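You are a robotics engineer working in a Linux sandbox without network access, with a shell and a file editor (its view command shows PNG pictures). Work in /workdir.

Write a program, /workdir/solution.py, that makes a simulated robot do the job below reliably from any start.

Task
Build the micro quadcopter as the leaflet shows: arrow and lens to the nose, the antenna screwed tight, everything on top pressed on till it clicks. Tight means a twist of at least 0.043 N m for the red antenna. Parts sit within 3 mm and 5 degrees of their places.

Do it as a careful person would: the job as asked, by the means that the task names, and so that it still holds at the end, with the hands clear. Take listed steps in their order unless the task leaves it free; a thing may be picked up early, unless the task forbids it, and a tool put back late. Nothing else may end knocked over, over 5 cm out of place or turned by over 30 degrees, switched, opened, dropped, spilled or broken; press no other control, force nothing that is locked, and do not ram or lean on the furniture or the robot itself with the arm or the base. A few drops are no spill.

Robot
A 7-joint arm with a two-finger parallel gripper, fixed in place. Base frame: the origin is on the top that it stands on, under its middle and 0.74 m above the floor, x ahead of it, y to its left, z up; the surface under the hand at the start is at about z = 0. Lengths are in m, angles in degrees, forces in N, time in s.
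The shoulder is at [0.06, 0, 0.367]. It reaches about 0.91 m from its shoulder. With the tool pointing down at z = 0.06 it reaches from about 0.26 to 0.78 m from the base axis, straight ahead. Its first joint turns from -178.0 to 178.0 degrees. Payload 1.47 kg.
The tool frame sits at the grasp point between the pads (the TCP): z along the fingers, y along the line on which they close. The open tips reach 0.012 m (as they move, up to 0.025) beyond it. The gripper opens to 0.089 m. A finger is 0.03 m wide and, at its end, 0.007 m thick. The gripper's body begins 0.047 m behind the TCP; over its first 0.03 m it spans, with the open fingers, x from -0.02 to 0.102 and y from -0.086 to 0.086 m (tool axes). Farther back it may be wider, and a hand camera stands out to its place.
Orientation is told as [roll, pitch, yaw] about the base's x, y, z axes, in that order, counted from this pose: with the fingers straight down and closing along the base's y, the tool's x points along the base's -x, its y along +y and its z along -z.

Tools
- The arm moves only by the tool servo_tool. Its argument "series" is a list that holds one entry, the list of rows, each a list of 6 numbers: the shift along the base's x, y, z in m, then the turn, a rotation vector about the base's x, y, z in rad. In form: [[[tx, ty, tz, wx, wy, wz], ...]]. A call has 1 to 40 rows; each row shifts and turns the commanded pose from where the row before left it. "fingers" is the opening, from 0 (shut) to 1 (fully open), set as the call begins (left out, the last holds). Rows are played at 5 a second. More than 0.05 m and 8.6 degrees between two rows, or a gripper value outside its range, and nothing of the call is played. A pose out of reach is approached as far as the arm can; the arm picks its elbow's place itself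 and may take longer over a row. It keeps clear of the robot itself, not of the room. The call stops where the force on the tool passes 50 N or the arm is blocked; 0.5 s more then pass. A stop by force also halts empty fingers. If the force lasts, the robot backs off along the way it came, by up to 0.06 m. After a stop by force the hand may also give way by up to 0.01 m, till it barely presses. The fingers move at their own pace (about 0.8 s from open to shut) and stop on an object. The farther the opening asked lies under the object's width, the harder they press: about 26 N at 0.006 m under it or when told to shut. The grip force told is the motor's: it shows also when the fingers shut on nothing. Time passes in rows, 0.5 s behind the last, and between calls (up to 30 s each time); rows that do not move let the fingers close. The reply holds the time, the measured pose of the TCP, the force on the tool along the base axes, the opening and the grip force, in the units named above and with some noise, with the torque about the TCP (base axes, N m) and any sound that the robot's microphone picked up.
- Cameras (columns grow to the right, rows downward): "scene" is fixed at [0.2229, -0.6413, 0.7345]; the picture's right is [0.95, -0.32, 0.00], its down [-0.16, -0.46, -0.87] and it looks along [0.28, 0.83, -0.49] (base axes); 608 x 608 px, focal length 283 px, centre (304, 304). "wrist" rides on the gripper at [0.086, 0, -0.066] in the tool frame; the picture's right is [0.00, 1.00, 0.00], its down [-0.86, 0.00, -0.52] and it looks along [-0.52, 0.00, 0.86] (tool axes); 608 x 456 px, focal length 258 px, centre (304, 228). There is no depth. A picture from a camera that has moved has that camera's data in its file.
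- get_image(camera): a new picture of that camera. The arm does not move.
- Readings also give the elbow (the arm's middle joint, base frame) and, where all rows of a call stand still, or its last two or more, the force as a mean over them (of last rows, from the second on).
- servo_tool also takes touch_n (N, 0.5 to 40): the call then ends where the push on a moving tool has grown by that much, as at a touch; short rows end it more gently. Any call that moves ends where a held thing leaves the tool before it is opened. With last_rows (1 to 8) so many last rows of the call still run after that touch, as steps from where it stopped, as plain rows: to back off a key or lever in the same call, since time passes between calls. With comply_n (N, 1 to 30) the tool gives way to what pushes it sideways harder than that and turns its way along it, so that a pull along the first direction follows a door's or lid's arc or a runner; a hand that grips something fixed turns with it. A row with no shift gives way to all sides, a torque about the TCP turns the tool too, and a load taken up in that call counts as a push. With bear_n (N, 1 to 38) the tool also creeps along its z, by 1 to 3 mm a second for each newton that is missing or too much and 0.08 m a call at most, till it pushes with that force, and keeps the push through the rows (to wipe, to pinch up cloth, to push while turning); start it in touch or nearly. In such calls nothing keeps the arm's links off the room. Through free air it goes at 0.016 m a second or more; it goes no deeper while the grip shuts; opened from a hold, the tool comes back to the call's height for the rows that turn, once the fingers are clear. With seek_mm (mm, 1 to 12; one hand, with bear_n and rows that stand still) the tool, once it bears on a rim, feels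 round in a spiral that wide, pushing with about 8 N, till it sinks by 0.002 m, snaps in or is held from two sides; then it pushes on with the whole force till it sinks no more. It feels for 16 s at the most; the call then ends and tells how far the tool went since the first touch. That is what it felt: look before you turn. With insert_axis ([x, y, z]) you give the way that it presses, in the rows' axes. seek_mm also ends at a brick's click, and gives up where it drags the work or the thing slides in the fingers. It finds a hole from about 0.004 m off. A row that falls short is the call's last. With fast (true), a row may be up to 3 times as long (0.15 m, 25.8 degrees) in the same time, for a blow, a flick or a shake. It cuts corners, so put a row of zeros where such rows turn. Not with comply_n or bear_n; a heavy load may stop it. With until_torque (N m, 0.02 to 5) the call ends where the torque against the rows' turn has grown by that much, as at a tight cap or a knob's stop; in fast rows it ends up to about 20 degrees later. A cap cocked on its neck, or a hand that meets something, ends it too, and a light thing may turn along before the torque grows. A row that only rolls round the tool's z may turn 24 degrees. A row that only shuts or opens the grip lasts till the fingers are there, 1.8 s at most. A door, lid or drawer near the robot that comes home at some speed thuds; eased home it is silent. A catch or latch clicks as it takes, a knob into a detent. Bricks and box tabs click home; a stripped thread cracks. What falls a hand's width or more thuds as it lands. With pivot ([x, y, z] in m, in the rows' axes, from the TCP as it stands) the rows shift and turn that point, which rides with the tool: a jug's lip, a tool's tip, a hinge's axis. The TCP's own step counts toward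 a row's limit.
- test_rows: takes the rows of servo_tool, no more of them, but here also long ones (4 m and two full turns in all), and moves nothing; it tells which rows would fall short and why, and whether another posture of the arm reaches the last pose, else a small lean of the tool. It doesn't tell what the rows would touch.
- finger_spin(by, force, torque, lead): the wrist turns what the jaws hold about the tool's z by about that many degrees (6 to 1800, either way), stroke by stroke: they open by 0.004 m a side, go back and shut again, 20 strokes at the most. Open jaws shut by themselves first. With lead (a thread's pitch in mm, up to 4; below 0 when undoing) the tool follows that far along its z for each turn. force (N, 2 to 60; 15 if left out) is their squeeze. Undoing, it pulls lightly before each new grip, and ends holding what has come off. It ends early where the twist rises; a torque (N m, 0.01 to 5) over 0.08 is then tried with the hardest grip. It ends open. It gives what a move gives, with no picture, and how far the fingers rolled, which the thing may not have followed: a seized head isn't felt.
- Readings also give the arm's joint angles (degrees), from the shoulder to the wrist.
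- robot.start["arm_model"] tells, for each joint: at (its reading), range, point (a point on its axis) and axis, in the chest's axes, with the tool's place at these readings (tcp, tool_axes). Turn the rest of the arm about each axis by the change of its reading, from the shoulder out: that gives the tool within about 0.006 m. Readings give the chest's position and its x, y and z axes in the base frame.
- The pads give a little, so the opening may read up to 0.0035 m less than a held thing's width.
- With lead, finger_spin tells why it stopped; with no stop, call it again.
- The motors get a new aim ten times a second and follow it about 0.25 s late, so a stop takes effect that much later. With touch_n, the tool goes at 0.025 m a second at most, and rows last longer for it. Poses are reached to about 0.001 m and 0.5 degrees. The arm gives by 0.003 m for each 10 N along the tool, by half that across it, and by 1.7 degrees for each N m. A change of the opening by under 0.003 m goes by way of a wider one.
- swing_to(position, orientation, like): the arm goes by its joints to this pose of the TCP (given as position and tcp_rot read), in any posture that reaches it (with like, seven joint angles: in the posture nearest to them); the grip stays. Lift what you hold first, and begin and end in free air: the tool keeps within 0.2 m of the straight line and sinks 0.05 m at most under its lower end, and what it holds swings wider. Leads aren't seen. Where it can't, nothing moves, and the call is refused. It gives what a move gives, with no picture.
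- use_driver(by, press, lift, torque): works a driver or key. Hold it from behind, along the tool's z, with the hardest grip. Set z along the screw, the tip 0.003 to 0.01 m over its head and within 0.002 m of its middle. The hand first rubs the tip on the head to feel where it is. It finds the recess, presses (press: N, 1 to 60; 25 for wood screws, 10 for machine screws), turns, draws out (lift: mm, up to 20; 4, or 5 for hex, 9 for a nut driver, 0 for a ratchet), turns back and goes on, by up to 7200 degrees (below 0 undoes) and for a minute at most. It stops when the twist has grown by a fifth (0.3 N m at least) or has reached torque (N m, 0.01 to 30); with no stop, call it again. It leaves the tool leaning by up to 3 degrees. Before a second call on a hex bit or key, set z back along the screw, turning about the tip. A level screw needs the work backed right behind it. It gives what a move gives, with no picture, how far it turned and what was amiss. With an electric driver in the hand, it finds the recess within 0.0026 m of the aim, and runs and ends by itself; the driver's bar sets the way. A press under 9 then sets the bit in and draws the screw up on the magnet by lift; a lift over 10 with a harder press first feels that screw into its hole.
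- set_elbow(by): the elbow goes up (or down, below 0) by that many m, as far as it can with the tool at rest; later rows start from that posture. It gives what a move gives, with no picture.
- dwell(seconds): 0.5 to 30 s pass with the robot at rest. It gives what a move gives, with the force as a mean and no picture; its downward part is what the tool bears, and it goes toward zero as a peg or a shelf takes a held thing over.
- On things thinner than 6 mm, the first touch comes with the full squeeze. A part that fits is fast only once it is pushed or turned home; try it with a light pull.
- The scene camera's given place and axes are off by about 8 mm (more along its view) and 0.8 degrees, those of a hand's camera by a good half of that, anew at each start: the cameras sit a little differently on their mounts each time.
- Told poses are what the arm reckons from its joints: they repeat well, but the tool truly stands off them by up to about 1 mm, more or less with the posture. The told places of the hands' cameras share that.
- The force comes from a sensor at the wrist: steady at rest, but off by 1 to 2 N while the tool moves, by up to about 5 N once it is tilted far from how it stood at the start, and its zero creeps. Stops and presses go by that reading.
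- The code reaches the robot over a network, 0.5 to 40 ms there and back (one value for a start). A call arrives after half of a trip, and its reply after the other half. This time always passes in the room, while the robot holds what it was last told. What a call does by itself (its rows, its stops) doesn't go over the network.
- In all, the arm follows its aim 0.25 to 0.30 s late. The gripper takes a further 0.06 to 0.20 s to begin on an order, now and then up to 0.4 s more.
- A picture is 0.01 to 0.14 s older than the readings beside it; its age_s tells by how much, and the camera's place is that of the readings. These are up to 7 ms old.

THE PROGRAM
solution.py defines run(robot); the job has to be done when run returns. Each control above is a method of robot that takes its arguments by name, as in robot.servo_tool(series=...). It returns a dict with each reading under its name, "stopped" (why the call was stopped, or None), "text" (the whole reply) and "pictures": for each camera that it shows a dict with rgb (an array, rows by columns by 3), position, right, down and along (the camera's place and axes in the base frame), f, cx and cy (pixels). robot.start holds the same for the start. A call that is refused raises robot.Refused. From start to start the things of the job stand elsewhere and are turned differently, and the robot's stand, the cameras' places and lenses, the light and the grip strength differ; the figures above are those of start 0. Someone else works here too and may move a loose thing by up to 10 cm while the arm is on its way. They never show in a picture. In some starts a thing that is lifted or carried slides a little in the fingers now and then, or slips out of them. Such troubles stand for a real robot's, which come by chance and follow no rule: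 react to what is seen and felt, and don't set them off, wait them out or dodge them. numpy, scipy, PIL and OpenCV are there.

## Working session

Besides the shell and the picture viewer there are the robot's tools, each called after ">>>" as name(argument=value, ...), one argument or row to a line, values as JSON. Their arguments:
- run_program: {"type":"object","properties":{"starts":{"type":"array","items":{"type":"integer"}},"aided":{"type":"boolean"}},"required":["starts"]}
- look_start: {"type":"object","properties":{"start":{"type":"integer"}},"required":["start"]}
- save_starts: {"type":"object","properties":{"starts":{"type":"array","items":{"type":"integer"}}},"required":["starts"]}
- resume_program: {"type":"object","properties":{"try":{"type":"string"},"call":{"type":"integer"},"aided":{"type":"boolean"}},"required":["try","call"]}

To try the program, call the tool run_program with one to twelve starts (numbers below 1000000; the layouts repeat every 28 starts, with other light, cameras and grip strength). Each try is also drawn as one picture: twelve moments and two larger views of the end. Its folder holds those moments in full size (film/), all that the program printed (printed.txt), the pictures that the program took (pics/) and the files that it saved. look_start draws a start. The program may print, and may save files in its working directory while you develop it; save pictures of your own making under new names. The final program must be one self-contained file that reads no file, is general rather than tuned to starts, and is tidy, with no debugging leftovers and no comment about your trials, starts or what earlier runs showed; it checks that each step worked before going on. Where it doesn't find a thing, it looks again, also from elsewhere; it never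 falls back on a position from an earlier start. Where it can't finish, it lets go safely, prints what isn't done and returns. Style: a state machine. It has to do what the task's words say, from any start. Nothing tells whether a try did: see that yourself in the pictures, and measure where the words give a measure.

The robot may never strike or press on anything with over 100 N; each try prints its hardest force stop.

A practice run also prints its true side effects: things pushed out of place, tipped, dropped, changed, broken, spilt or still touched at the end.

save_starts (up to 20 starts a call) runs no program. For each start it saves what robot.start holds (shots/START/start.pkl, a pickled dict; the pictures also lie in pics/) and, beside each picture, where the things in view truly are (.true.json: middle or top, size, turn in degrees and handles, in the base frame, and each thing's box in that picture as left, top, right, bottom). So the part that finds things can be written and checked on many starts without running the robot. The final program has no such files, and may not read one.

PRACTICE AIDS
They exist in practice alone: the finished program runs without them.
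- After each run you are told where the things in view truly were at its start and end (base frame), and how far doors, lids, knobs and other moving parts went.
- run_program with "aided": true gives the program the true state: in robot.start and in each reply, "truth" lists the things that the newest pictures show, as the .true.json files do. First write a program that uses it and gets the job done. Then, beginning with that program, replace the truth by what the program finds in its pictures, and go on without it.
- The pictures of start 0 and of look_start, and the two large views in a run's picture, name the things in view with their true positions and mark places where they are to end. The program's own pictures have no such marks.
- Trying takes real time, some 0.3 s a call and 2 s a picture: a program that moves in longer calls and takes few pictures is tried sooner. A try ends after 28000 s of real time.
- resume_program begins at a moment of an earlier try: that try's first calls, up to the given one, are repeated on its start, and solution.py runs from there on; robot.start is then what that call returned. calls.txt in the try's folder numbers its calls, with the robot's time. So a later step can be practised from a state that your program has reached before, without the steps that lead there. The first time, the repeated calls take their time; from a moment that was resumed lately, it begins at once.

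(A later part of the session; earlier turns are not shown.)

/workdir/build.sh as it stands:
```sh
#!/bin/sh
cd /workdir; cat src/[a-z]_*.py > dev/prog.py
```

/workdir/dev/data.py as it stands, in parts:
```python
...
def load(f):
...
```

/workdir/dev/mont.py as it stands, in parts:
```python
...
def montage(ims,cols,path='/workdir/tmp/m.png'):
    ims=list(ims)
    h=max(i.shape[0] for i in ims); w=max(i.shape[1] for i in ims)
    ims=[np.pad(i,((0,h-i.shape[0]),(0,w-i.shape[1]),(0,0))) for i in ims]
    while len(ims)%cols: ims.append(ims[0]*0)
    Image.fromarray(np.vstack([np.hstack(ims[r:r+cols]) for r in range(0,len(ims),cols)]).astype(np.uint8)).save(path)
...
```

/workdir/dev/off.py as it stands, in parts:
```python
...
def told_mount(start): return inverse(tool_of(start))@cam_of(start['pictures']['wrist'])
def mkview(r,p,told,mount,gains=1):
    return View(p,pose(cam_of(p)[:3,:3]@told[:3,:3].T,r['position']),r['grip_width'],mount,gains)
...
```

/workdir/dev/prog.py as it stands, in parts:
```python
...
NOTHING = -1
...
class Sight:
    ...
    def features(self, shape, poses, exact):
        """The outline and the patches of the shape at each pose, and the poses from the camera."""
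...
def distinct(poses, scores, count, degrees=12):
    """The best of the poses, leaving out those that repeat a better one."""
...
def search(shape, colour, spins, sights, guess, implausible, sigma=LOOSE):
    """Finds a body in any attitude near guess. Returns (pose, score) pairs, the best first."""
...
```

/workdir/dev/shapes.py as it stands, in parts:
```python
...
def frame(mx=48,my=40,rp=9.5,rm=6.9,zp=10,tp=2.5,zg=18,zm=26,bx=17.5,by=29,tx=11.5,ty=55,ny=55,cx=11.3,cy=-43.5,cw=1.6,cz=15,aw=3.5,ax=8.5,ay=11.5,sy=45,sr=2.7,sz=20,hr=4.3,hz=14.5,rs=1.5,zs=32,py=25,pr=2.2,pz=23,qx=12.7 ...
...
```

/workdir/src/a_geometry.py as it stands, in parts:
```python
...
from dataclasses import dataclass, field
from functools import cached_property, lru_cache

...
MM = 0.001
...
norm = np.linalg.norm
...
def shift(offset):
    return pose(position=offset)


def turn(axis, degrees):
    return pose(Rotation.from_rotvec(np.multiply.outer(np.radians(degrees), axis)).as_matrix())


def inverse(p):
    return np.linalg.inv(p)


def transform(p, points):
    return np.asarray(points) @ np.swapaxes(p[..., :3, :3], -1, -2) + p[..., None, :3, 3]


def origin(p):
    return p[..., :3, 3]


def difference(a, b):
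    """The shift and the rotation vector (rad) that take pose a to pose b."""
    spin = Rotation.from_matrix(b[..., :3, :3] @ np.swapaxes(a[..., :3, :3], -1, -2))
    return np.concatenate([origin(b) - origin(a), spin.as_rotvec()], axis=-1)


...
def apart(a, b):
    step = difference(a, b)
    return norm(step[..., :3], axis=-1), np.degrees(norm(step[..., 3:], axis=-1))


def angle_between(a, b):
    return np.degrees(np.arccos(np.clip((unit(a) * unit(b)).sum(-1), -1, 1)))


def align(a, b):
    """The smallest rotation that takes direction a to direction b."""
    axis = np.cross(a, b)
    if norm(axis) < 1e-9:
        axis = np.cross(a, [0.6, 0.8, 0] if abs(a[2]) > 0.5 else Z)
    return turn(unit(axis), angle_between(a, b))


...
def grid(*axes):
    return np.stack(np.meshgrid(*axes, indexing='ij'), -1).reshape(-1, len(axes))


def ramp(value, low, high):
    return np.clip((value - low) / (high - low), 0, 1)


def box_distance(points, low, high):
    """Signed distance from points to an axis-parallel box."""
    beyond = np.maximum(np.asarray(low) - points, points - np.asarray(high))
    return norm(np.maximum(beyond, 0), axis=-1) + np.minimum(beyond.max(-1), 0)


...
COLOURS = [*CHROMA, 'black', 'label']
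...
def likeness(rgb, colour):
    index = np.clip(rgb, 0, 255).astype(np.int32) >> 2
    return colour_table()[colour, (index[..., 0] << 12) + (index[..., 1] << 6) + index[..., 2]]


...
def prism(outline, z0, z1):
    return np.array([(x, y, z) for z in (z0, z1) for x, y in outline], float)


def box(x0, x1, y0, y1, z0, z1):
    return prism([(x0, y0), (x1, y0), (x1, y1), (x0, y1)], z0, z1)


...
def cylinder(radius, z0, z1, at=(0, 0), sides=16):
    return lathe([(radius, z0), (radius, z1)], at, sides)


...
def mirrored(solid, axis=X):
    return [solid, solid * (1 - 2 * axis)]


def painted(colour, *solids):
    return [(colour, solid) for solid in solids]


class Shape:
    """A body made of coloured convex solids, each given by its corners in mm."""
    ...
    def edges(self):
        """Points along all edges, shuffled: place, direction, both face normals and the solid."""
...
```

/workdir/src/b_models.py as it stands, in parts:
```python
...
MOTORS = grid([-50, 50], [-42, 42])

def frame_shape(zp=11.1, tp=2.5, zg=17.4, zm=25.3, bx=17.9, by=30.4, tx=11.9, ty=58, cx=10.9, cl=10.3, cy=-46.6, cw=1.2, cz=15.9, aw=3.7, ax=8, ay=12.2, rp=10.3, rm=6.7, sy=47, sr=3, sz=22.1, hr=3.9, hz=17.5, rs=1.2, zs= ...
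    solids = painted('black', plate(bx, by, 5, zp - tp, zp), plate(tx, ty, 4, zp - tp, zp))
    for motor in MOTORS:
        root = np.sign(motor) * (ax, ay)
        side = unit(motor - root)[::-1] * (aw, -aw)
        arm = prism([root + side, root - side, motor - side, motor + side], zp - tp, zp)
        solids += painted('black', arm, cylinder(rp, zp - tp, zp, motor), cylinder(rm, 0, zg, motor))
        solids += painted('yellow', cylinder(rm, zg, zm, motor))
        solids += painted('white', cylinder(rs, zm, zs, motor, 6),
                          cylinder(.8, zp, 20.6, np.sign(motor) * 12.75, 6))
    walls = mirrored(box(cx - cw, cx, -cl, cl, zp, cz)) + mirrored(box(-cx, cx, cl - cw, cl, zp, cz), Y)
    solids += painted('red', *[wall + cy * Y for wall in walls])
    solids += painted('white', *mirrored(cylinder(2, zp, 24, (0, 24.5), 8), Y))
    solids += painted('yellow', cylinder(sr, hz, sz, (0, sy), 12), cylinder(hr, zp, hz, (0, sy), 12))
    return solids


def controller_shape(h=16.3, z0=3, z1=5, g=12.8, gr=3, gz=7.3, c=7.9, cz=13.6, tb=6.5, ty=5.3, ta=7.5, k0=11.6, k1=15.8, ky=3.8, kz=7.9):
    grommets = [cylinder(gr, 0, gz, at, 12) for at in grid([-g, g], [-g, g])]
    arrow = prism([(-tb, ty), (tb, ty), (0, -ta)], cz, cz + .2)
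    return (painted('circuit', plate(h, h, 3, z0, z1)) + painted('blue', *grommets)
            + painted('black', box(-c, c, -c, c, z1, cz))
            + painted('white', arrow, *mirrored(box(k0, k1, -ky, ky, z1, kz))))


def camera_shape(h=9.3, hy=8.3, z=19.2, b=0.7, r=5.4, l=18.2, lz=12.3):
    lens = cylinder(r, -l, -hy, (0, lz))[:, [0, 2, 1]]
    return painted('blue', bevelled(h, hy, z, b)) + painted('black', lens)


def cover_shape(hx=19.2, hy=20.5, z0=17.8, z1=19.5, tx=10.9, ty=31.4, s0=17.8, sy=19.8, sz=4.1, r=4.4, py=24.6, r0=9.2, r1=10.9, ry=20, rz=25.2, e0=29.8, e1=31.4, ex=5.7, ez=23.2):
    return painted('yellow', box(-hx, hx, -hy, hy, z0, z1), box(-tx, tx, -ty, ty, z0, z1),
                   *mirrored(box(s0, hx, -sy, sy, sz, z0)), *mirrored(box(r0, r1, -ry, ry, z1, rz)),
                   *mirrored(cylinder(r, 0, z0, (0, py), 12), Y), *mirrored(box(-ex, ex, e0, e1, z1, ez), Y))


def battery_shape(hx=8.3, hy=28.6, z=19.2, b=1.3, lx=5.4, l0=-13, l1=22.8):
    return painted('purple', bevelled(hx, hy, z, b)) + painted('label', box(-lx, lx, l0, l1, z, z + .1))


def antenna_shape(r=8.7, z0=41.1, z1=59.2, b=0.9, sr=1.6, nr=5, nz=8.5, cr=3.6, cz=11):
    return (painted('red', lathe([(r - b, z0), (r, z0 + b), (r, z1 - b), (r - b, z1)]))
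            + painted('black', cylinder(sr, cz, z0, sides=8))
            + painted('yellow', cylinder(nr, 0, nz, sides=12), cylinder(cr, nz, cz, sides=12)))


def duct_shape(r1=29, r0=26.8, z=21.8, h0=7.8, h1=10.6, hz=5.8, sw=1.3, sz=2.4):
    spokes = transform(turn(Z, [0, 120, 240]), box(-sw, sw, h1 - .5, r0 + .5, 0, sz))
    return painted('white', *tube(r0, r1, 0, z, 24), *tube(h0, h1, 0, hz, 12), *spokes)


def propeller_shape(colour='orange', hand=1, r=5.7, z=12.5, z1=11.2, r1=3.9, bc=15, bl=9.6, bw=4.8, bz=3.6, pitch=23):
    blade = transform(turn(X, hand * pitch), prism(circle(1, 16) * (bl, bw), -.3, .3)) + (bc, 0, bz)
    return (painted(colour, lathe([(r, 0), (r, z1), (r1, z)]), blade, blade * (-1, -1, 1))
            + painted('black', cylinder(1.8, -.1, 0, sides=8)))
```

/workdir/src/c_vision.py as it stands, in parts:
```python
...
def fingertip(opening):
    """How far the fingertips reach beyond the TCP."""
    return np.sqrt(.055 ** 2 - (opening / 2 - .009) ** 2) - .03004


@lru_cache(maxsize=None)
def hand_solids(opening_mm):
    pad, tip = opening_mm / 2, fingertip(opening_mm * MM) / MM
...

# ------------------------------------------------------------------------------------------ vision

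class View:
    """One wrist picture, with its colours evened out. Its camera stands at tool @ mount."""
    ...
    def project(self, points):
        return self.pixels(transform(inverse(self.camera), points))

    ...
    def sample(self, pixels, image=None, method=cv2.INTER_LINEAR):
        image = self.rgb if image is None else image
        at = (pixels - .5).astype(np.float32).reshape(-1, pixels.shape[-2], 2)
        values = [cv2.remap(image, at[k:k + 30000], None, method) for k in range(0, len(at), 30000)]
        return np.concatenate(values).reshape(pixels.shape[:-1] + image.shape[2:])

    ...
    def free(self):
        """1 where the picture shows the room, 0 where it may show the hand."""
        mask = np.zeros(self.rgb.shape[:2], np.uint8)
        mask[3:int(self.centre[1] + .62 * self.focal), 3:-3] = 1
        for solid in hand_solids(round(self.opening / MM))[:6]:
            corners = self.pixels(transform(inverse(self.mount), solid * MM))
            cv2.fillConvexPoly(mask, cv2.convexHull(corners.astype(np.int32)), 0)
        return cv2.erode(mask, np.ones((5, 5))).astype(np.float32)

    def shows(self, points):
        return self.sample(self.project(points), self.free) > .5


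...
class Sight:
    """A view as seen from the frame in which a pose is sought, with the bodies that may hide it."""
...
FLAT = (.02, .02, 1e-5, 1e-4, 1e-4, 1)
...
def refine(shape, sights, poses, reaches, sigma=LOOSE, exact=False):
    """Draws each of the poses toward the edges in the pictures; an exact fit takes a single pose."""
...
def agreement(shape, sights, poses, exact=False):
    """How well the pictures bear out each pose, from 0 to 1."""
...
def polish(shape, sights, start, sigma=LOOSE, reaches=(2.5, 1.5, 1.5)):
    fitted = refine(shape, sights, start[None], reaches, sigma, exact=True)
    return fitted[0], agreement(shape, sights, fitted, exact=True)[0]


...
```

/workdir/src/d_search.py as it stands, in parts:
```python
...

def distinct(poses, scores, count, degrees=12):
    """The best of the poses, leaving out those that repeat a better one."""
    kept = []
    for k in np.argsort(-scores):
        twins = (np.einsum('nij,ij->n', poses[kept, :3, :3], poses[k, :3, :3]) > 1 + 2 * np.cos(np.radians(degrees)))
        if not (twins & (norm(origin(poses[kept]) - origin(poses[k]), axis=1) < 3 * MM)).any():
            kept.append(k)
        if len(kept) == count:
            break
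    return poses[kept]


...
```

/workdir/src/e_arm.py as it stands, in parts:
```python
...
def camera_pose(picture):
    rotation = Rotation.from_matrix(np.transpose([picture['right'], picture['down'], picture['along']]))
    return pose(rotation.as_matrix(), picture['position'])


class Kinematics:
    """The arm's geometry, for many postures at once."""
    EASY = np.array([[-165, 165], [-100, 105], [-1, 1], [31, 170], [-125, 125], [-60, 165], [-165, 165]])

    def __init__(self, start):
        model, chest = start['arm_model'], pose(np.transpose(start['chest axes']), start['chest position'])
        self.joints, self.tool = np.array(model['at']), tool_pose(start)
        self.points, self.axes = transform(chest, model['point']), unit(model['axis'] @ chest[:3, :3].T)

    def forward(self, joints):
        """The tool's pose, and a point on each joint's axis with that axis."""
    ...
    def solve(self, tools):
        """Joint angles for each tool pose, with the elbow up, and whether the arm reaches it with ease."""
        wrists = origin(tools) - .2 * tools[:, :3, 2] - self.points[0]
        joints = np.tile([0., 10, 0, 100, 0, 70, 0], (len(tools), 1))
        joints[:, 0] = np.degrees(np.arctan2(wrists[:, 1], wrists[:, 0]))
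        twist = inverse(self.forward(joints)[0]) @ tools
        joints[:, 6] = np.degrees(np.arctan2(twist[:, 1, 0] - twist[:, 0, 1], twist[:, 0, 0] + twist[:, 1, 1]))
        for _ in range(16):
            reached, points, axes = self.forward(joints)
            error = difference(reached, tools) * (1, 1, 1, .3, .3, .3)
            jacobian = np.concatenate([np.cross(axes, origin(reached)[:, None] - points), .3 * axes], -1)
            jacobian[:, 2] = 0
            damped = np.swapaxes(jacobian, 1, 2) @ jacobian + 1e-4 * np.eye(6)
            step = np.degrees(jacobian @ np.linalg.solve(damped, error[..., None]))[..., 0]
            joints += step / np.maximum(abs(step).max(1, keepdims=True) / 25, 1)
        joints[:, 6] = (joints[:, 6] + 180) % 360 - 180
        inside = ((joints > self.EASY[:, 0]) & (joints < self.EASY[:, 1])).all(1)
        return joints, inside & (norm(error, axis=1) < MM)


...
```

View /workdir/tmp/m.png

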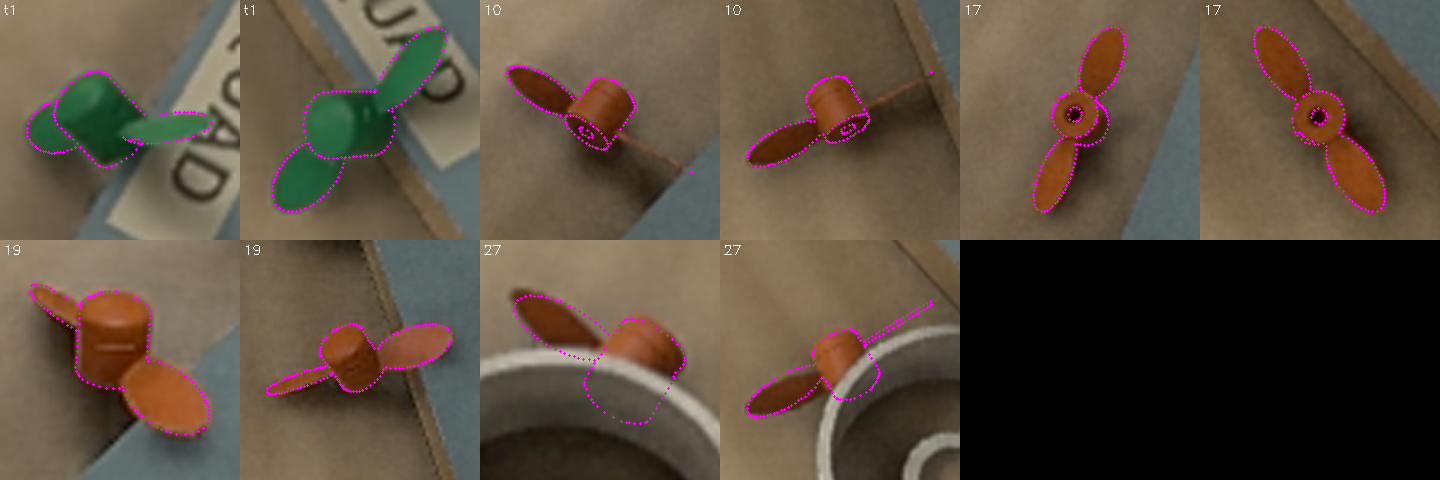

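```bash
cd /workdir && python - <<'E'
import re
s=open('src/b_models.py').read()
s=s.replace("cx=10.9, cl=10.3, cy=-46.6, cw=1.2, cz=15.9","cx=11.1, cl=10.2, cy=-46.4, cw=1.2, cz=15.8")
open('src/b_models.py','w').write(s)
s=open('src/c_vision.py').read()
a=s.index("@lru_cache(maxsize=None)\ndef hand_solids"); b=s.index("# ------------------------------------------------------------------------------------------ vision")
s=s[:a]+'''def finger_solids(opening):
    pad, tip = opening / MM / 2, fingertip(opening) / MM
    sections = [(15, pad, pad + 7, tip), (15, pad, pad + 12, tip - 38), (17, pad + 2, pad + 35, tip - 56),
                (19, 12, 72, -100)]
    slices = [box(-x, x, inner, outer, z - .1, z) for x, inner, outer, z in sections]
    return [solid for pair in zip(slices, slices[1:]) for solid in mirrored(np.vstack(pair), Y)]


@lru_cache(maxsize=None)
def hand_model(opening_mm):
    """The hand as a shape in the tool's frame, and points along its edges."""
    camera = prism([(39, -60), (96, -60), (111, -80), (111, -128), (39, -128)], -51, 51)[:, [0, 2, 1]]
    knuckle = box(-21, 21, 45, 79 + opening_mm / 8, -100, min(opening_mm / 2 - 80, -45))
    shape = Shape(painted('black', *finger_solids(opening_mm * MM), *mirrored(knuckle, Y), camera,
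                          box(-43, 43, -64, 64, -170, -72)))
    place, *_, solid = shape.edges
    return shape, np.vstack([shape.corners, place[solid < 2][::2], place[solid >= 2][::12]])


def hand(opening):
    return hand_model(round(opening / MM))


'''+s[b:]
s=s.replace("for solid in hand_solids(round(self.opening / MM))[:6]:","for solid in finger_solids(self.opening):")
open('src/c_vision.py','w').write(s)
s=open('src/e_arm.py').read()
s=s.replace("            jacobian[:, 2] = 0\n","").replace("[-1, 1], [31, 170], [-125, 125], [-60, 165]","[-60, 60], [31, 170], [-140, 140], [-82, 165]")
open('src/e_arm.py','w').write(s)
E
cat > src/f_parts.py <<'E'


# ------------------------------------------------------------------------------------------- parts

class Pinch:
    """The ways to close the fingers along an axis on one point of a part (mm), the tips up to depth past it."""

    def __init__(self, axes, point, width, depth, cost=0.):
        self.width = width * MM
        side, sink = grid([0, -6, 6, -10, 10, -12.5, 12.5], np.unique([2, depth / 2 + 1, depth])).T
        pads = shift(np.c_[side * MM, 0 * side, sink * MM - fingertip(self.width)])
        aims = [shift(np.multiply(point, MM)) @ align(Y, axis) @ turn(Y, np.arange(0, 360, 10)) for axis in axes]
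        self.tools = (np.concatenate(aims)[:, None] @ pads).reshape(-1, 4, 4)
        self.costs = np.resize(cost + .8 * (side / 12) ** 2 + .2 * (depth - sink), len(self.tools))


def level_axes(step):
    return turn(Z, np.arange(0, 360, step))[:, :3, 0]


@dataclass(eq=False)
class Kind:
    name: str
    shape: Shape
    colour: str     # the colour to look for
    spins: range    # turns about its own z to try in a search
    symmetry: int   # how many turns about its own z leave it the same
    lead: float     # how far above its seat it first meets the build
    balance: float  # the height of its centre of mass
    rests: list     # its own directions that may point up while it lies flat
    pinches: list


@lru_cache
def leaflet_steps():
    """The leaflet's steps in order: what goes on, and its seat on the frame."""
    def propeller(colour, sense):
        return Kind(f'{colour} propeller', Shape(propeller_shape(colour, sense)), colour, range(0, 180, 30), 2,
                    .007, .0055, [Z],
                    [Pinch([Y, -Y], (0, 0, 7.5), 11.4, 4), Pinch(level_axes(30), (0, 0, 9.7), 11.4, 2, 2.5),
                     Pinch([X, -X], (0, 0, 3.6), 49.2, 4, 3)])

    controller = Kind('flight controller', Shape(controller_shape()), 'circuit', range(0, 90, 30), 1,
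                      .0096, .0062, [Z, -Z], [Pinch(level_axes(90), (0, 0, 4), 32.6, 2.5)])
    camera = Kind('camera', Shape(camera_shape()), 'blue', range(0, 90, 30), 1, .005, .0098, [Z, -Z, X, -X, -Y],
                  [Pinch([X, -X], (0, 0, 12), 18.6, 5), Pinch([Y, -Y], (0, -5, 12.3), 26.5, 5, 1),
                   Pinch([Z, -Z], (0, 0, 9.6), 19.2, 5, 1)])
    cover = Kind('cover', Shape(cover_shape()), 'yellow', range(0, 180, 30), 2, .013, .015, [Z, -Z, X, -X],
                 [Pinch([X, -X], (0, 0, 15), 38.4, 8), Pinch([Y, -Y], (0, 0, 20.5), 62.8, 6, 1)])
    battery = Kind('battery', Shape(battery_shape()), 'purple', range(0, 180, 30), 2, .006, .0096, [Z, -Z, X, -X],
                   [Pinch([X, -X], (0, 0, 13), 16.6, 5), Pinch([Y, -Y], (0, 0, 11), 57.2, 5, .7),
                    Pinch([Z, -Z], (0, 0, 9.6), 19.2, 5, 1)])
    antenna = Kind('antenna', Shape(antenna_shape()), 'red', range(1), 24, .007, .04, [Z],
                   [Pinch(level_axes(15), (0, 0, 50), 17.4, 7)])
    duct = Kind('duct', Shape(duct_shape()), 'white', range(0, 120, 30), 3, .021, .0095, [Z, -Z],
                [Pinch(level_axes(15), (0, 0, 16), 58, 8)])
    orange, green = propeller('orange', 1), propeller('green', -1)
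    steps = [(controller, (0, 0, 11)), (camera, (0, -46.5, 11)), (cover, (0, 0, 11)), (battery, (0, 0, 30.5)),
             (antenna, (0, 47, 16)), *[(duct, (x, y, 11)) for x, y in MOTORS],
             *[(orange if x * y > 0 else green, (x, y, 25.3)) for x, y in MOTORS]]
    return [Step(kind, shift(np.multiply(seat, MM))) for kind, seat in steps]


@dataclass(eq=False)
class Step:
    kind: Kind
    seat: np.ndarray

    @property
    def seats(self):
        return self.seat @ turn(Z, np.arange(self.kind.symmetry) * 360 / self.kind.symmetry)


@dataclass(eq=False)
class Item:
    """A part where it was last seen, with how well it matched and whether that was from near by."""
    kind: Kind
    pose: np.ndarray
    score: float = 1
    near: bool = True

    @property
    def centre(self):
        return origin(self.pose @ shift(self.kind.shape.middle))

    @property
    def cloud(self):
        return transform(self.pose, self.kind.shape.cloud)
E
cat > src/g_room.py <<'E'


# -------------------------------------------------------------------------------------------- room

BOARD_HALF, BOARD_TOP, NEST_TOP = np.array([.29, .14]), .018, .026
LEAFLET_HALF, LEAFLET_HEIGHT = np.array([.21, .0965]), .265
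ROBOT_BOXES = [((-.3, -.139, .066), (.146, .222, .104)), ((-.3, -.12, 0), (.11, .18, .1)),
               ((-.03, -.09, 0), (.15, .09, .45))]
MATCH = .4


def find_board(views):
    """The frame's rough pose, from the blue board that it stands on. Its tail is put away from the robot."""
    cell, cells = .006, np.arange(-150, 151)
    floor = grid(cells * cell, cells * cell, [BOARD_TOP]).reshape(len(cells), -1, 3)
    evidence = np.zeros(floor.shape[:2], np.float32)
    for view in views:
        rgb = cv2.GaussianBlur(view.rgb, (0, 0), 1)
        blueness = (rgb[..., 1:].mean(2) - rgb[..., 0]) / (rgb.mean(2) + 20)
        ahead = transform(inverse(view.camera), floor)[..., 2] > .05
        evidence += ahead * view.sample(view.project(floor), ramp(blueness, .04, .1) - ramp(-blueness, .12, .2) / 2)
    best, found = -np.inf, None
    for heading in turn(Z, np.arange(0, 180, 3)):
        local = abs(floor[90:-90, 90:-90] @ heading[:3, :3])[..., :2]
        beyond = (local - BOARD_HALF).max(-1)
        stencil = np.where(beyond < 0, 1. * (local.max(-1) > .06), -1. * (beyond < .03))
        response = cv2.filter2D(evidence, -1, stencil, borderType=cv2.BORDER_CONSTANT)
        if response.max() > best:
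            best, found = response.max(), shift(floor.reshape(-1, 3)[response.argmax()]) @ heading
    facing = found[:3, 1] @ origin(found) > 0
    return found @ shift((NEST_TOP - BOARD_TOP) * Z) @ turn(Z, 0 if facing else 180)


def white_balance(view, frame):
    """The gains that give the board its usual colour."""
    points = transform(frame, grid(np.linspace(-.25, .25, 40), np.linspace(-.11, .11, 20), [BOARD_TOP - NEST_TOP]))
    rgb = view.sample(view.project(points))[view.shows(points)] + 1
    return np.array([.85, 1, 1]) / np.median(rgb / rgb[:, 1:2], axis=0)


class Room:
    """The jig, the leaflet, the build as far as it has come, and the parts that lie about."""

    def __init__(self, frame):
        self.frame = self.jig = frame
        self.leaflet = frame @ shift((0, .27, -NEST_TOP))
        self.frame_shape = Shape(frame_shape())
        self.jig_shape = Shape(painted('black', *mirrored(box(59, 64, -62, 62, 0, 8)), cylinder(6, -8, 0, (-95, 120)),
                                       *mirrored(box(-64, 64, 57, 62, 0, 8), Y)))
        self.built, self.loose = [], []

    def ground(self, points, widen=0.):
        """Distance from the table, the board and the floor of the nest."""
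        local = transform(inverse(self.jig), points)
        board = box_distance(local, (*(-BOARD_HALF - widen), -1), (*(BOARD_HALF + widen), BOARD_TOP - NEST_TOP))
        return np.minimum(np.minimum(points[..., 2], board), box_distance(local, (-.066, -.064, -1), (.066, .064, 0)))

    def ground_height(self, points):
        local = abs(transform(inverse(self.jig), points))[..., :2]
        return np.select([(local < .064).all(-1), (local < BOARD_HALF).all(-1)], [NEST_TOP, BOARD_TOP], 0)

    def furniture(self, points):
        """Distance from the leaflet, the wall behind it and the robot's own stand."""
        x, y, z = np.moveaxis(abs(transform(inverse(self.leaflet), points)), -1, 0)
        slope = .94 * (y - LEAFLET_HALF[1] * (1 - z / LEAFLET_HEIGHT))
        leaflet = np.maximum(np.maximum(x - LEAFLET_HALF[0], z - LEAFLET_HEIGHT), slope) - .006
        wall = .32 - transform(inverse(self.jig), points)[..., 1]
        return np.minimum.reduce([leaflet, wall, *[box_distance(points, *corners) for corners in ROBOT_BOXES]])

    def clearance(self, points):
        return np.minimum(self.ground(points, 1.5 * MM), self.furniture(points))

    def bodies(self, but=None):
        """The frame and the parts, seated or loose, as (shape, pose)."""
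        return ([(self.frame_shape, self.frame)] + [(s.kind.shape, self.frame @ s.seat) for s in self.built]
                + [(item.kind.shape, item.pose) for item in self.loose if item is not but])

    def obstacles(self, but=None):
        """Points on everything small. A row: place, and the gap to keep from it."""
        gaps = [MM] * (2 + len(self.built)) + [2 * MM if i.near else 6 * MM for i in self.loose if i is not but]
        return np.vstack([np.c_[transform(at, shape.cloud), np.full(len(shape.cloud), gap)]
                          for (shape, at), gap in zip([(self.jig_shape, self.jig)] + self.bodies(but), gaps)])

    def in_sight(self, eye, point):
        return self.furniture(np.linspace(eye, point, 30)[:-1]).min() > -.004

    def find_frame(self, view):
        """Fits the frame near where it is thought to be, either way round; returns how well it matched."""
        offsets = np.linspace(-.024, .024, 5)
        poses = (self.frame @ shift(grid(offsets, offsets, [0]))[:, None] @ turn(Z, [0, 180])).reshape(-1, 4, 4)
        poses = refine(self.frame_shape, [Sight(view)], poses, (8, 6, 4, 3, 2), FLAT)
        poses = distinct(poses, agreement(self.frame_shape, [Sight(view)], poses), 4)
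        self.frame, score = max((polish(self.frame_shape, [Sight(view)], p, FLAT) for p in poses), key=lambda f: f[1])
        self.jig = self.frame
        return score

    def find_leaflet(self, views):
        """Fits the leaflet's face by the paper along its foot and its sides."""
        def border(inset):
            x, up = LEAFLET_HALF[0] - inset, np.linspace(.05, .6, 20)
            face = np.vstack([grid(np.linspace(-x, x, 60), [inset / LEAFLET_HEIGHT]), grid([-x, x], up)])
            return np.c_[face[:, 0], LEAFLET_HALF[1] * (face[:, 1] - 1), LEAFLET_HEIGHT * face[:, 1]]

        papers = [likeness(view.rgb, COLOURS.index('white')) for view in views]
        self.leaflet = self.jig @ shift((0, .27, -NEST_TOP))
        for size, inset in ((.012, .01), (.003, .005)):
            trials = size * grid(np.arange(-12, 13), np.arange(-4, 5), [0])
            poses = (self.leaflet @ shift(trials)[:, None] @ turn(Z, np.arange(-4, 5) * size * 200)).reshape(-1, 4, 4)
            score = 0
            for view, paper in zip(views, papers):
                inner, outer = (view.project(transform(poses, border(side * inset))) for side in (1, -1))
                shown = view.sample(inner, view.free) * view.sample(outer, view.free)
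                score += (shown * (view.sample(inner, paper) - view.sample(outer, paper))).sum(1)
            self.leaflet = poses[score.argmax()]

    def spots(self, kind, views):
        """Places where a picture shows a patch of the kind's colour and size, the likeliest first."""
        place, _, solid = kind.shape.surface
        patch = place[kind.shape.colours[solid] == COLOURS.index(kind.colour)]
        size = np.clip(.75 * np.sqrt(patch[:, :2].var(0).sum()), .006, .016) / .002
        plane = grid(np.arange(-.52, .52, .002), np.arange(-.4, .26, .002), [0]).reshape(520, -1, 3)
        floor = transform(self.jig, plane)
        floor[..., 2] = self.ground_height(floor)
        found = []
        for height in {.01, max(.01, patch[:, 2].mean().round(2))}:
            points = floor + height * Z
            for view in views:
                pixels = view.project(points)
                colour = likeness(view.sample(pixels), COLOURS.index(kind.colour)) ** 2 * view.sample(pixels, view.free)
                colour *= norm(points - origin(view.camera), axis=-1) < 1.6 * view.camera[2, 3]
                blob = cv2.GaussianBlur(colour, (0, 0), size) - cv2.GaussianBlur(colour, (0, 0), 2.5 * size)
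                peaks = (blob >= cv2.dilate(blob, np.ones((11, 11)))) & (blob > .05)
                found += [(strength, point) for strength, point in zip(blob[peaks], points[peaks])
                          if self.in_sight(origin(view.camera), point)]
        return [point for _, point in sorted(found, key=lambda spot: -spot[0])]

    def implausible(self, shape, poses):
        """A penalty for poses that sink into the ground or float above it; on the build a part may lie higher."""
        gap = self.ground(transform(poses, shape.cloud[::3])).min(-1)
        on_build = norm(origin(poses) - origin(self.frame), axis=-1) < .1
        return .15 * ramp(np.where(on_build, -gap, abs(gap)), .001, .005)

    def laid_flat(self, kind, rough):
        """The pose in which the part would lie flat on the ground, if rough is near one."""
        ups = np.array(kind.rests) @ rough[:3, :3].T
        up, centre = ups[ups[:, 2].argmax()], origin(rough @ shift(kind.shape.middle))
        flat = shift(centre) @ align(up, Z) @ shift(-centre) @ rough
        points = transform(flat, kind.shape.corners)
        gap = (points[:, 2] - self.ground_height(points)).min()
        return shift(-gap * Z) @ flat if angle_between(up, Z) < 13 and abs(gap) < .006 else None

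    def settle(self, kind, sights, fit):
        """Lays a fitted part flat unless that matches the pictures clearly worse."""
        flat = self.laid_flat(kind, fit[0])
        if flat is not None:
            flat, score = polish(kind.shape, sights, flat, FLAT)
            if score > fit[1] - .04:
                return flat, score
        return fit

    def sights(self, views, point, but=None):
        """The views that show this point, the nearest first."""
        hiding = [(shape, at) for shape, at in self.bodies(but) if norm(origin(at) - point) < .12]
        views = [v for v in views if v.shows(point[None])[0] and self.in_sight(origin(v.camera), point)]
        return [Sight(v, hiding=hiding) for v in sorted(views, key=lambda v: norm(origin(v.camera) - point))]

    def identify(self, kind, sights, point):
        """How a part of this kind may lie near point: (pose, score) pairs, the best first."""
        fits = search(kind.shape, kind.colour, kind.spins, sights, point, partial(self.implausible, kind.shape))
        fits = [self.settle(kind, sights, fit) if fit[1] > max(fits[0][1] - .15, .2) else fit for fit in fits]
        return sorted(fits, key=lambda fit: -fit[1])

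    def discover(self, kind, count, views):
        """Adds parts of this kind that the views show to the loose ones, until count are known."""
        apart_by = max(kind.shape.radius * .9, .02)
        known = [item.centre for item in self.loose if item.kind is kind]
        missing, found = count - len(known), []
        known += [origin(self.frame @ step.seat @ shift(kind.shape.middle)) for step in self.built if step.kind is kind]
        tried = list(known)
        for point in self.spots(kind, views) if missing > 0 else []:
            sights = self.sights(views, point)[:2]
            if not sights or any(norm((point - other)[:2]) < apart_by for other in tried):
                continue
            item = Item(kind, *self.identify(kind, sights, point)[0], near=False)
            tried.append(point)
            if item.score > MATCH - .1 and all(norm(item.centre - other) > apart_by / 2 for other in known):
                found.append(item)
                known.append(item.centre)
                tried.append(item.centre)
            if sum(item.score > MATCH + .1 for item in found) >= missing or len(tried) > len(known) + count + 4:
                break
        self.loose += sorted(found, key=lambda item: -item.score)[:max(missing, 0)]
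E
sed -i 's/from functools import cached_property, lru_cache/from functools import cached_property, lru_cache, partial/' src/a_geometry.py
./build.sh
cat > tmp/t5.py <<'E'
import sys; sys.path.insert(0,'/workdir/dev')
from off import *
cal=pickle.load(open('/workdir/tmp/cal.pkl','rb'))
t=time.time(); steps=leaflet_steps(); print('steps',time.time()-t)
kinds=list(dict.fromkeys(s.kind for s in steps))
for f in RUNS:
    if sys.argv[1:] and not any(f.endswith('t%s/log.pkl'%a) for a in sys.argv[1:]): continue
    start,shots,parts,things=load(f); told=told_mount(start); B,m,g=cal[f]
    t=time.time()
    F=find_board([View(p,camera_pose(p),0,np.eye(4)) for p in start['pictures'].values()])
    room=Room(F); v=mkview(*shots[0][1:],told,told); g2=white_balance(v,F); s=room.find_frame(mkview(*shots[0][1:],told,told,g2))
    print(f[-16:-8],'board',np.array(apart(F,B))*[1000,1],'frame',np.array(apart(room.frame,B))*[1000,1],round(s,2),g2/g,end=' ')
    room.frame=room.jig=B
    V=[mkview(r,p,told,m,g) for tag,r,p in shots if tag in('top','survey')]
    room.find_leaflet(V); L=[x for x in things if 'leaflet' in x['name']][0]
    d=difference(shift([*L['centre'][:2],0])@turn(Z,L['yaw']),room.leaflet); print('leaflet',(d[:3]@B[:3,:3]*1000).round(),np.degrees(d[5]).round(1),len(V),'%.1fs'%(time.time()-t))
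    t=time.time()
    for k in kinds: room.discover(k,sum(s.kind is k for s in steps),V)
    out=[]
    for it in room.loose:
        e=min(norm(it.centre-x['centre']) for x in things if it.kind.name in x['name'])
        out.append('%s %.2f/%d%s'%(it.kind.name[:3],it.score,e*1000,'!!' if e>.012 else ''))
    print('   ',len(room.loose),', '.join(out),'%.1fs'%(time.time()-t))
E
python tmp/t5.py
```

```text
steps 0.03310847282409668
_start21 board [20.85  0.16] frame [5.74 0.16] 0.56 [1. 1. 1.] leaflet [ 5.  1. -0.] -0.8 2 1.2s
    13 fli 0.60/1, cam 0.69/40!!, cov 0.69/1, bat 0.77/1, ant 0.79/0, duc 0.76/2, duc 0.71/1, duc 0.52/96!!, duc 0.50/109!!, ora 0.62/611!!, ora 0.50/614!!, gre 0.90/2, gre 0.81/1 6.6s
9_start1 board [13.07  0.1 ] frame [3.94 0.12] 0.49 [1. 1. 1.] leaflet [ 4.  3. -0.] -0.5 3 1.0s
    12 fli 0.59/0, cam 0.79/1, bat 0.71/0, ant 0.83/0, duc 0.73/0, duc 0.66/1, duc 0.57/144!!, duc 0.52/188!!, ora 0.52/406!!, ora 0.49/418!!, gre 0.69/0, gre 0.63/0 8.9s
_start10 board [6.35 0.04] frame [8.69 0.42] 0.5 [1. 1. 1.] leaflet [4. 3. 0.] 0.2 3 1.0s
    13 fli 0.54/0, cam 0.79/1, cov 0.69/0, bat 0.79/0, ant 0.69/0, duc 0.75/0, duc 0.70/1, duc 0.55/134!!, duc 0.52/127!!, ora 0.54/497!!, ora 0.50/445!!, gre 0.85/1, gre 0.83/0 7.3s
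_start17 board [10.53  0.08] frame [7.39 0.4 ] 0.46 [1. 1. 1.] leaflet [-0.  2. -0.] 0.5 3 0.9s
    13 fli 0.68/0, cam 0.84/2, cov 0.73/0, bat 0.56/0, ant 0.76/1, duc 0.73/99!!, duc 0.52/118!!, duc 0.52/225!!, duc 0.50/145!!, ora 0.80/0, ora 0.51/562!!, gre 0.90/1, gre 0.88/1 6.3s
_start19 board [7.07 0.04] frame [5.56 0.17] 0.5 [1. 1. 1.] leaflet [4. 1. 0.] 0.2 3 0.9s
    12 fli 0.58/0, cam 0.71/0, bat 0.79/0, ant 0.75/0, duc 0.73/0, duc 0.66/0, duc 0.58/111!!, duc 0.49/266!!, ora 0.56/341!!, ora 0.55/245!!, gre 0.93/0, gre 0.90/0 9.3s
9_start2 board [14.97  0.2 ] frame [3.58 0.02] 0.47 [1. 1. 1.] leaflet [ 4.  2. -0.] -0.2 3 1.0s
    13 fli 0.58/2, cam 0.80/1, cov 0.67/1, bat 0.69/1, ant 0.68/1, duc 0.76/0, duc 0.71/0, duc 0.50/80!!, duc 0.47/152!!, ora 0.51/428!!, ora 0.50/410!!, gre 0.72/0, gre 0.62/1 10.3s
_start25 board [11.07  0.07] frame [3.44 0.31] 0.5 [1. 1. 1.] leaflet [ 2.  3. -0.] -0.3 3 1.0s
    11 cam 0.83/0, cov 0.62/0, bat 0.63/2, ant 0.68/0, duc 0.71/0, duc 0.57/157!!, duc 0.51/206!!, duc 0.51/116!!, ora 0.50/606!!, ora 0.48/770!!, gre 0.81/1 8.4s
_start27 board [18.54  0.03] frame [1.3  0.08] 0.52 [1. 1. 1.] leaflet [ 2.  3. -0.] -0.2 3 1.0s
    13 fli 0.62/1, cam 0.72/65!!, cov 0.71/1, bat 0.72/0, ant 0.70/1, duc 0.76/1, duc 0.55/139!!, duc 0.52/174!!, duc 0.51/92!!, ora 0.48/206!!, ora 0.47/0, gre 0.88/1, gre 0.81/0 6.5s
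9_start4 board [10.09  0.07] frame [0.11 0.13] 0.46 [1. 1. 1.] leaflet [ 2.  2. -0.] -0.5 3 1.0s
    12 cam 0.86/0, cov 0.56/1, bat 0.77/12!!, ant 0.67/0, duc 0.68/0, duc 0.66/0, duc 0.66/0, duc 0.54/163!!, ora 0.53/329!!, ora 0.49/359!!, gre 0.76/0, gre 0.61/0 8.5s
```

```bash
cd /workdir && cat > tmp/t6.py <<'E'
import sys; sys.path.insert(0,'/workdir/dev')
from off import *
cal=pickle.load(open('/workdir/tmp/cal.pkl','rb')); steps=leaflet_steps()
kinds=list(dict.fromkeys(s.kind for s in steps)); ims=[]
for f in RUNS:
    if not any(f.endswith('t%s/log.pkl'%a) for a in sys.argv[2:]): continue
    start,shots,parts,things=load(f); told=told_mount(start); B,m,g=cal[f]
    room=Room(B); V=[mkview(r,p,told,m,g) for tag,r,p in shots if tag in('top','survey')]; room.find_leaflet(V)
    k=[k for k in kinds if sys.argv[1] in k.name][0]; P=np.array(room.spots(k,V)[:25])
    for v in V:
        im=np.clip(v.rgb,0,255).astype(np.uint8).copy()
        for i,p in enumerate(v.project(P)): cv2.putText(im,str(i),(int(p[0])-4,int(p[1])+4),0,.4,(255,0,255))
        ims.append(im)
montage(ims,3)
E
python tmp/t6.py duct 1 17
```

```text
(no output)
```

View /workdir/tmp/m.png

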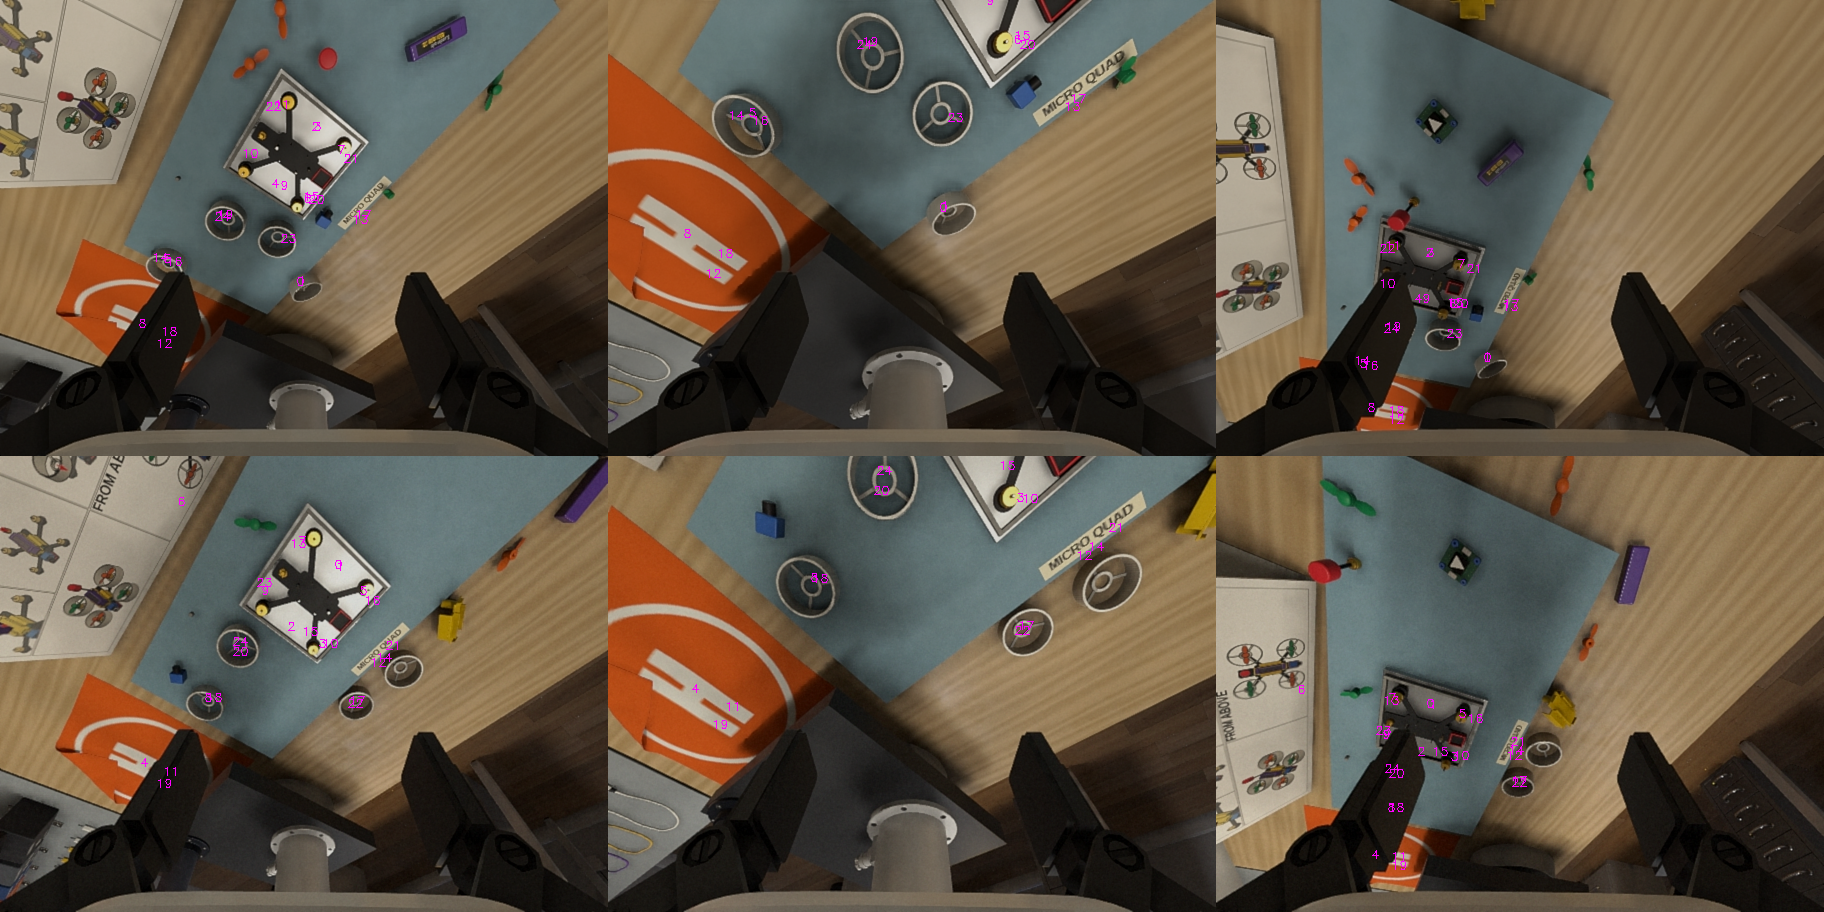

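```bash
cd /workdir && python - <<'E'
s=open('src/d_search.py').read()
s=s.replace('''def distinct(poses''','''def blending(shape, colour, sights, fitted):
    """How much of what lies just around a fitted body has the body's own colour."""
    total, count = 0, 1
    for sight in sights:
        outline, _, local = sight.features(shape, fitted[None], True)
        rim = outline[:, outline[0, :, 7] == NOTHING]
        points = transform(local, rim[..., :3] + 3 * MM * rim[..., 3:6])
        if points.size:
            seen = sight.seen(points, True)
            total += (likeness(sight.view.sample(sight.view.pixels(points)), COLOURS.index(colour)) * seen).sum()
            count += seen.sum()
    return total / count


def distinct(poses''')
open('src/d_search.py','w').write(s)
s=open('src/g_room.py').read()
s=s.replace('''                blob = cv2.GaussianBlur(colour, (0, 0), size) - cv2.GaussianBlur(colour, (0, 0), 2.5 * size)
''','''                colour = cv2.morphologyEx(colour, cv2.MORPH_TOPHAT, np.ones((broad, broad)))
                blob = cv2.GaussianBlur(colour, (0, 0), size) - cv2.GaussianBlur(colour, (0, 0), 2.5 * size)
                blob *= np.where(abs(plane).max(-1) < .075, .3, 1)
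''').replace("(blob > .05)","(blob > .03)").replace('''        plane = grid(''','''        broad = int(1.6 * kind.shape.radius / .002)
        plane = grid(''').replace("< 1.6 * view.camera[2, 3]","< 1.8 * view.camera[2, 3]")
s=s.replace('''        return sorted(fits, key=lambda fit: -fit[1])
''','''        fits.sort(key=lambda fit: -fit[1])
        penalty = .35 * blending(kind.shape, kind.colour, sights, fits[0][0])
        return [(fitted, score - penalty) for fitted, score in fits]
''')
s=s.replace("len(tried) > len(known) + count + 4","len(tried) > len(known) + 2 * count + 4")
open('src/g_room.py','w').write(s)
E
./build.sh; python tmp/t5.py | grep -v board
```

```text
steps 0.03507208824157715
    13 fli 0.59/1, cam 0.69/40!!, cov 0.69/1, bat 0.77/1, ant 0.79/0, duc 0.73/3, duc 0.66/1, duc 0.58/1, duc 0.39/76!!, ora 0.93/2, ora 0.49/608!!, gre 0.89/2, gre 0.80/1 10.6s
    12 fli 0.59/0, cam 0.79/1, bat 0.71/0, ant 0.83/0, duc 0.71/0, duc 0.68/0, duc 0.67/0, duc 0.52/1, ora 0.35/443!!, ora 0.32/493!!, gre 0.68/0, gre 0.63/0 12.1s
    13 fli 0.53/0, cam 0.78/1, cov 0.67/0, bat 0.79/0, ant 0.69/0, duc 0.74/1, duc 0.70/0, duc 0.59/0, duc 0.58/1, ora 0.52/580!!, ora 0.36/504!!, gre 0.85/1, gre 0.83/0 9.1s
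    12 fli 0.67/0, cam 0.84/2, cov 0.70/0, bat 0.56/0, ant 0.76/1, duc 0.74/1, duc 0.64/1, duc 0.45/1, duc 0.38/225!!, ora 0.78/0, gre 0.89/1, gre 0.87/1 12.4s
    12 fli 0.57/0, cam 0.71/0, bat 0.79/0, ant 0.75/0, duc 0.78/0, duc 0.71/0, duc 0.68/0, duc 0.62/0, ora 0.75/0, ora 0.33/370!!, gre 0.93/0, gre 0.88/0 10.5s
    12 fli 0.58/2, cam 0.78/1, cov 0.67/1, bat 0.69/1, ant 0.68/1, duc 0.71/0, duc 0.68/0, duc 0.65/0, duc 0.47/68!!, ora 0.36/502!!, gre 0.70/0, gre 0.62/1 12.7s
    11 cam 0.82/0, cov 0.61/0, bat 0.62/2, ant 0.68/0, duc 0.66/0, duc 0.56/1, duc 0.47/258!!, duc 0.44/234!!, ora 0.41/783!!, ora 0.40/658!!, gre 0.80/1 13.7s
    13 fli 0.62/1, cam 0.72/65!!, cov 0.68/1, bat 0.72/0, ant 0.70/1, duc 0.82/0, duc 0.72/1, duc 0.49/139!!, duc 0.46/213!!, ora 0.46/0, ora 0.34/241!!, gre 0.87/1, gre 0.81/0 12.5s
    12 cam 0.85/0, cov 0.48/1, bat 0.77/12!!, ant 0.67/0, duc 0.64/0, duc 0.59/0, duc 0.57/0, duc 0.46/1, ora 0.87/1, ora 0.32/365!!, gre 0.76/0, gre 0.60/0 11.5s
```

```bash
cd /workdir && ls src && python tmp/t6.py orange 1 2 && python - <<'E'
import sys; sys.path.insert(0,'/workdir/dev')
from off import *
for f in RUNS:
    start,shots,parts,things=load(f)
    a={ (x['name'],tuple(x['centre'])) for x in start['truth']}; names={x['name'] for x in things}
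    print(f[-12:-8],len(things),[ (n,c) for n,c in a if n in names and (n,c) not in {(x['name'],tuple(x['centre'])) for x in things}])
E
```

```text
a_geometry.py
b_models.py
c_vision.py
d_search.py
e_arm.py
f_parts.py
g_room.py
rt21 17 []
art1 16 []
rt10 16 []
rt17 16 []
rt19 16 []
art2 17 []
rt25 16 []
rt27 16 []
art4 16 []
```

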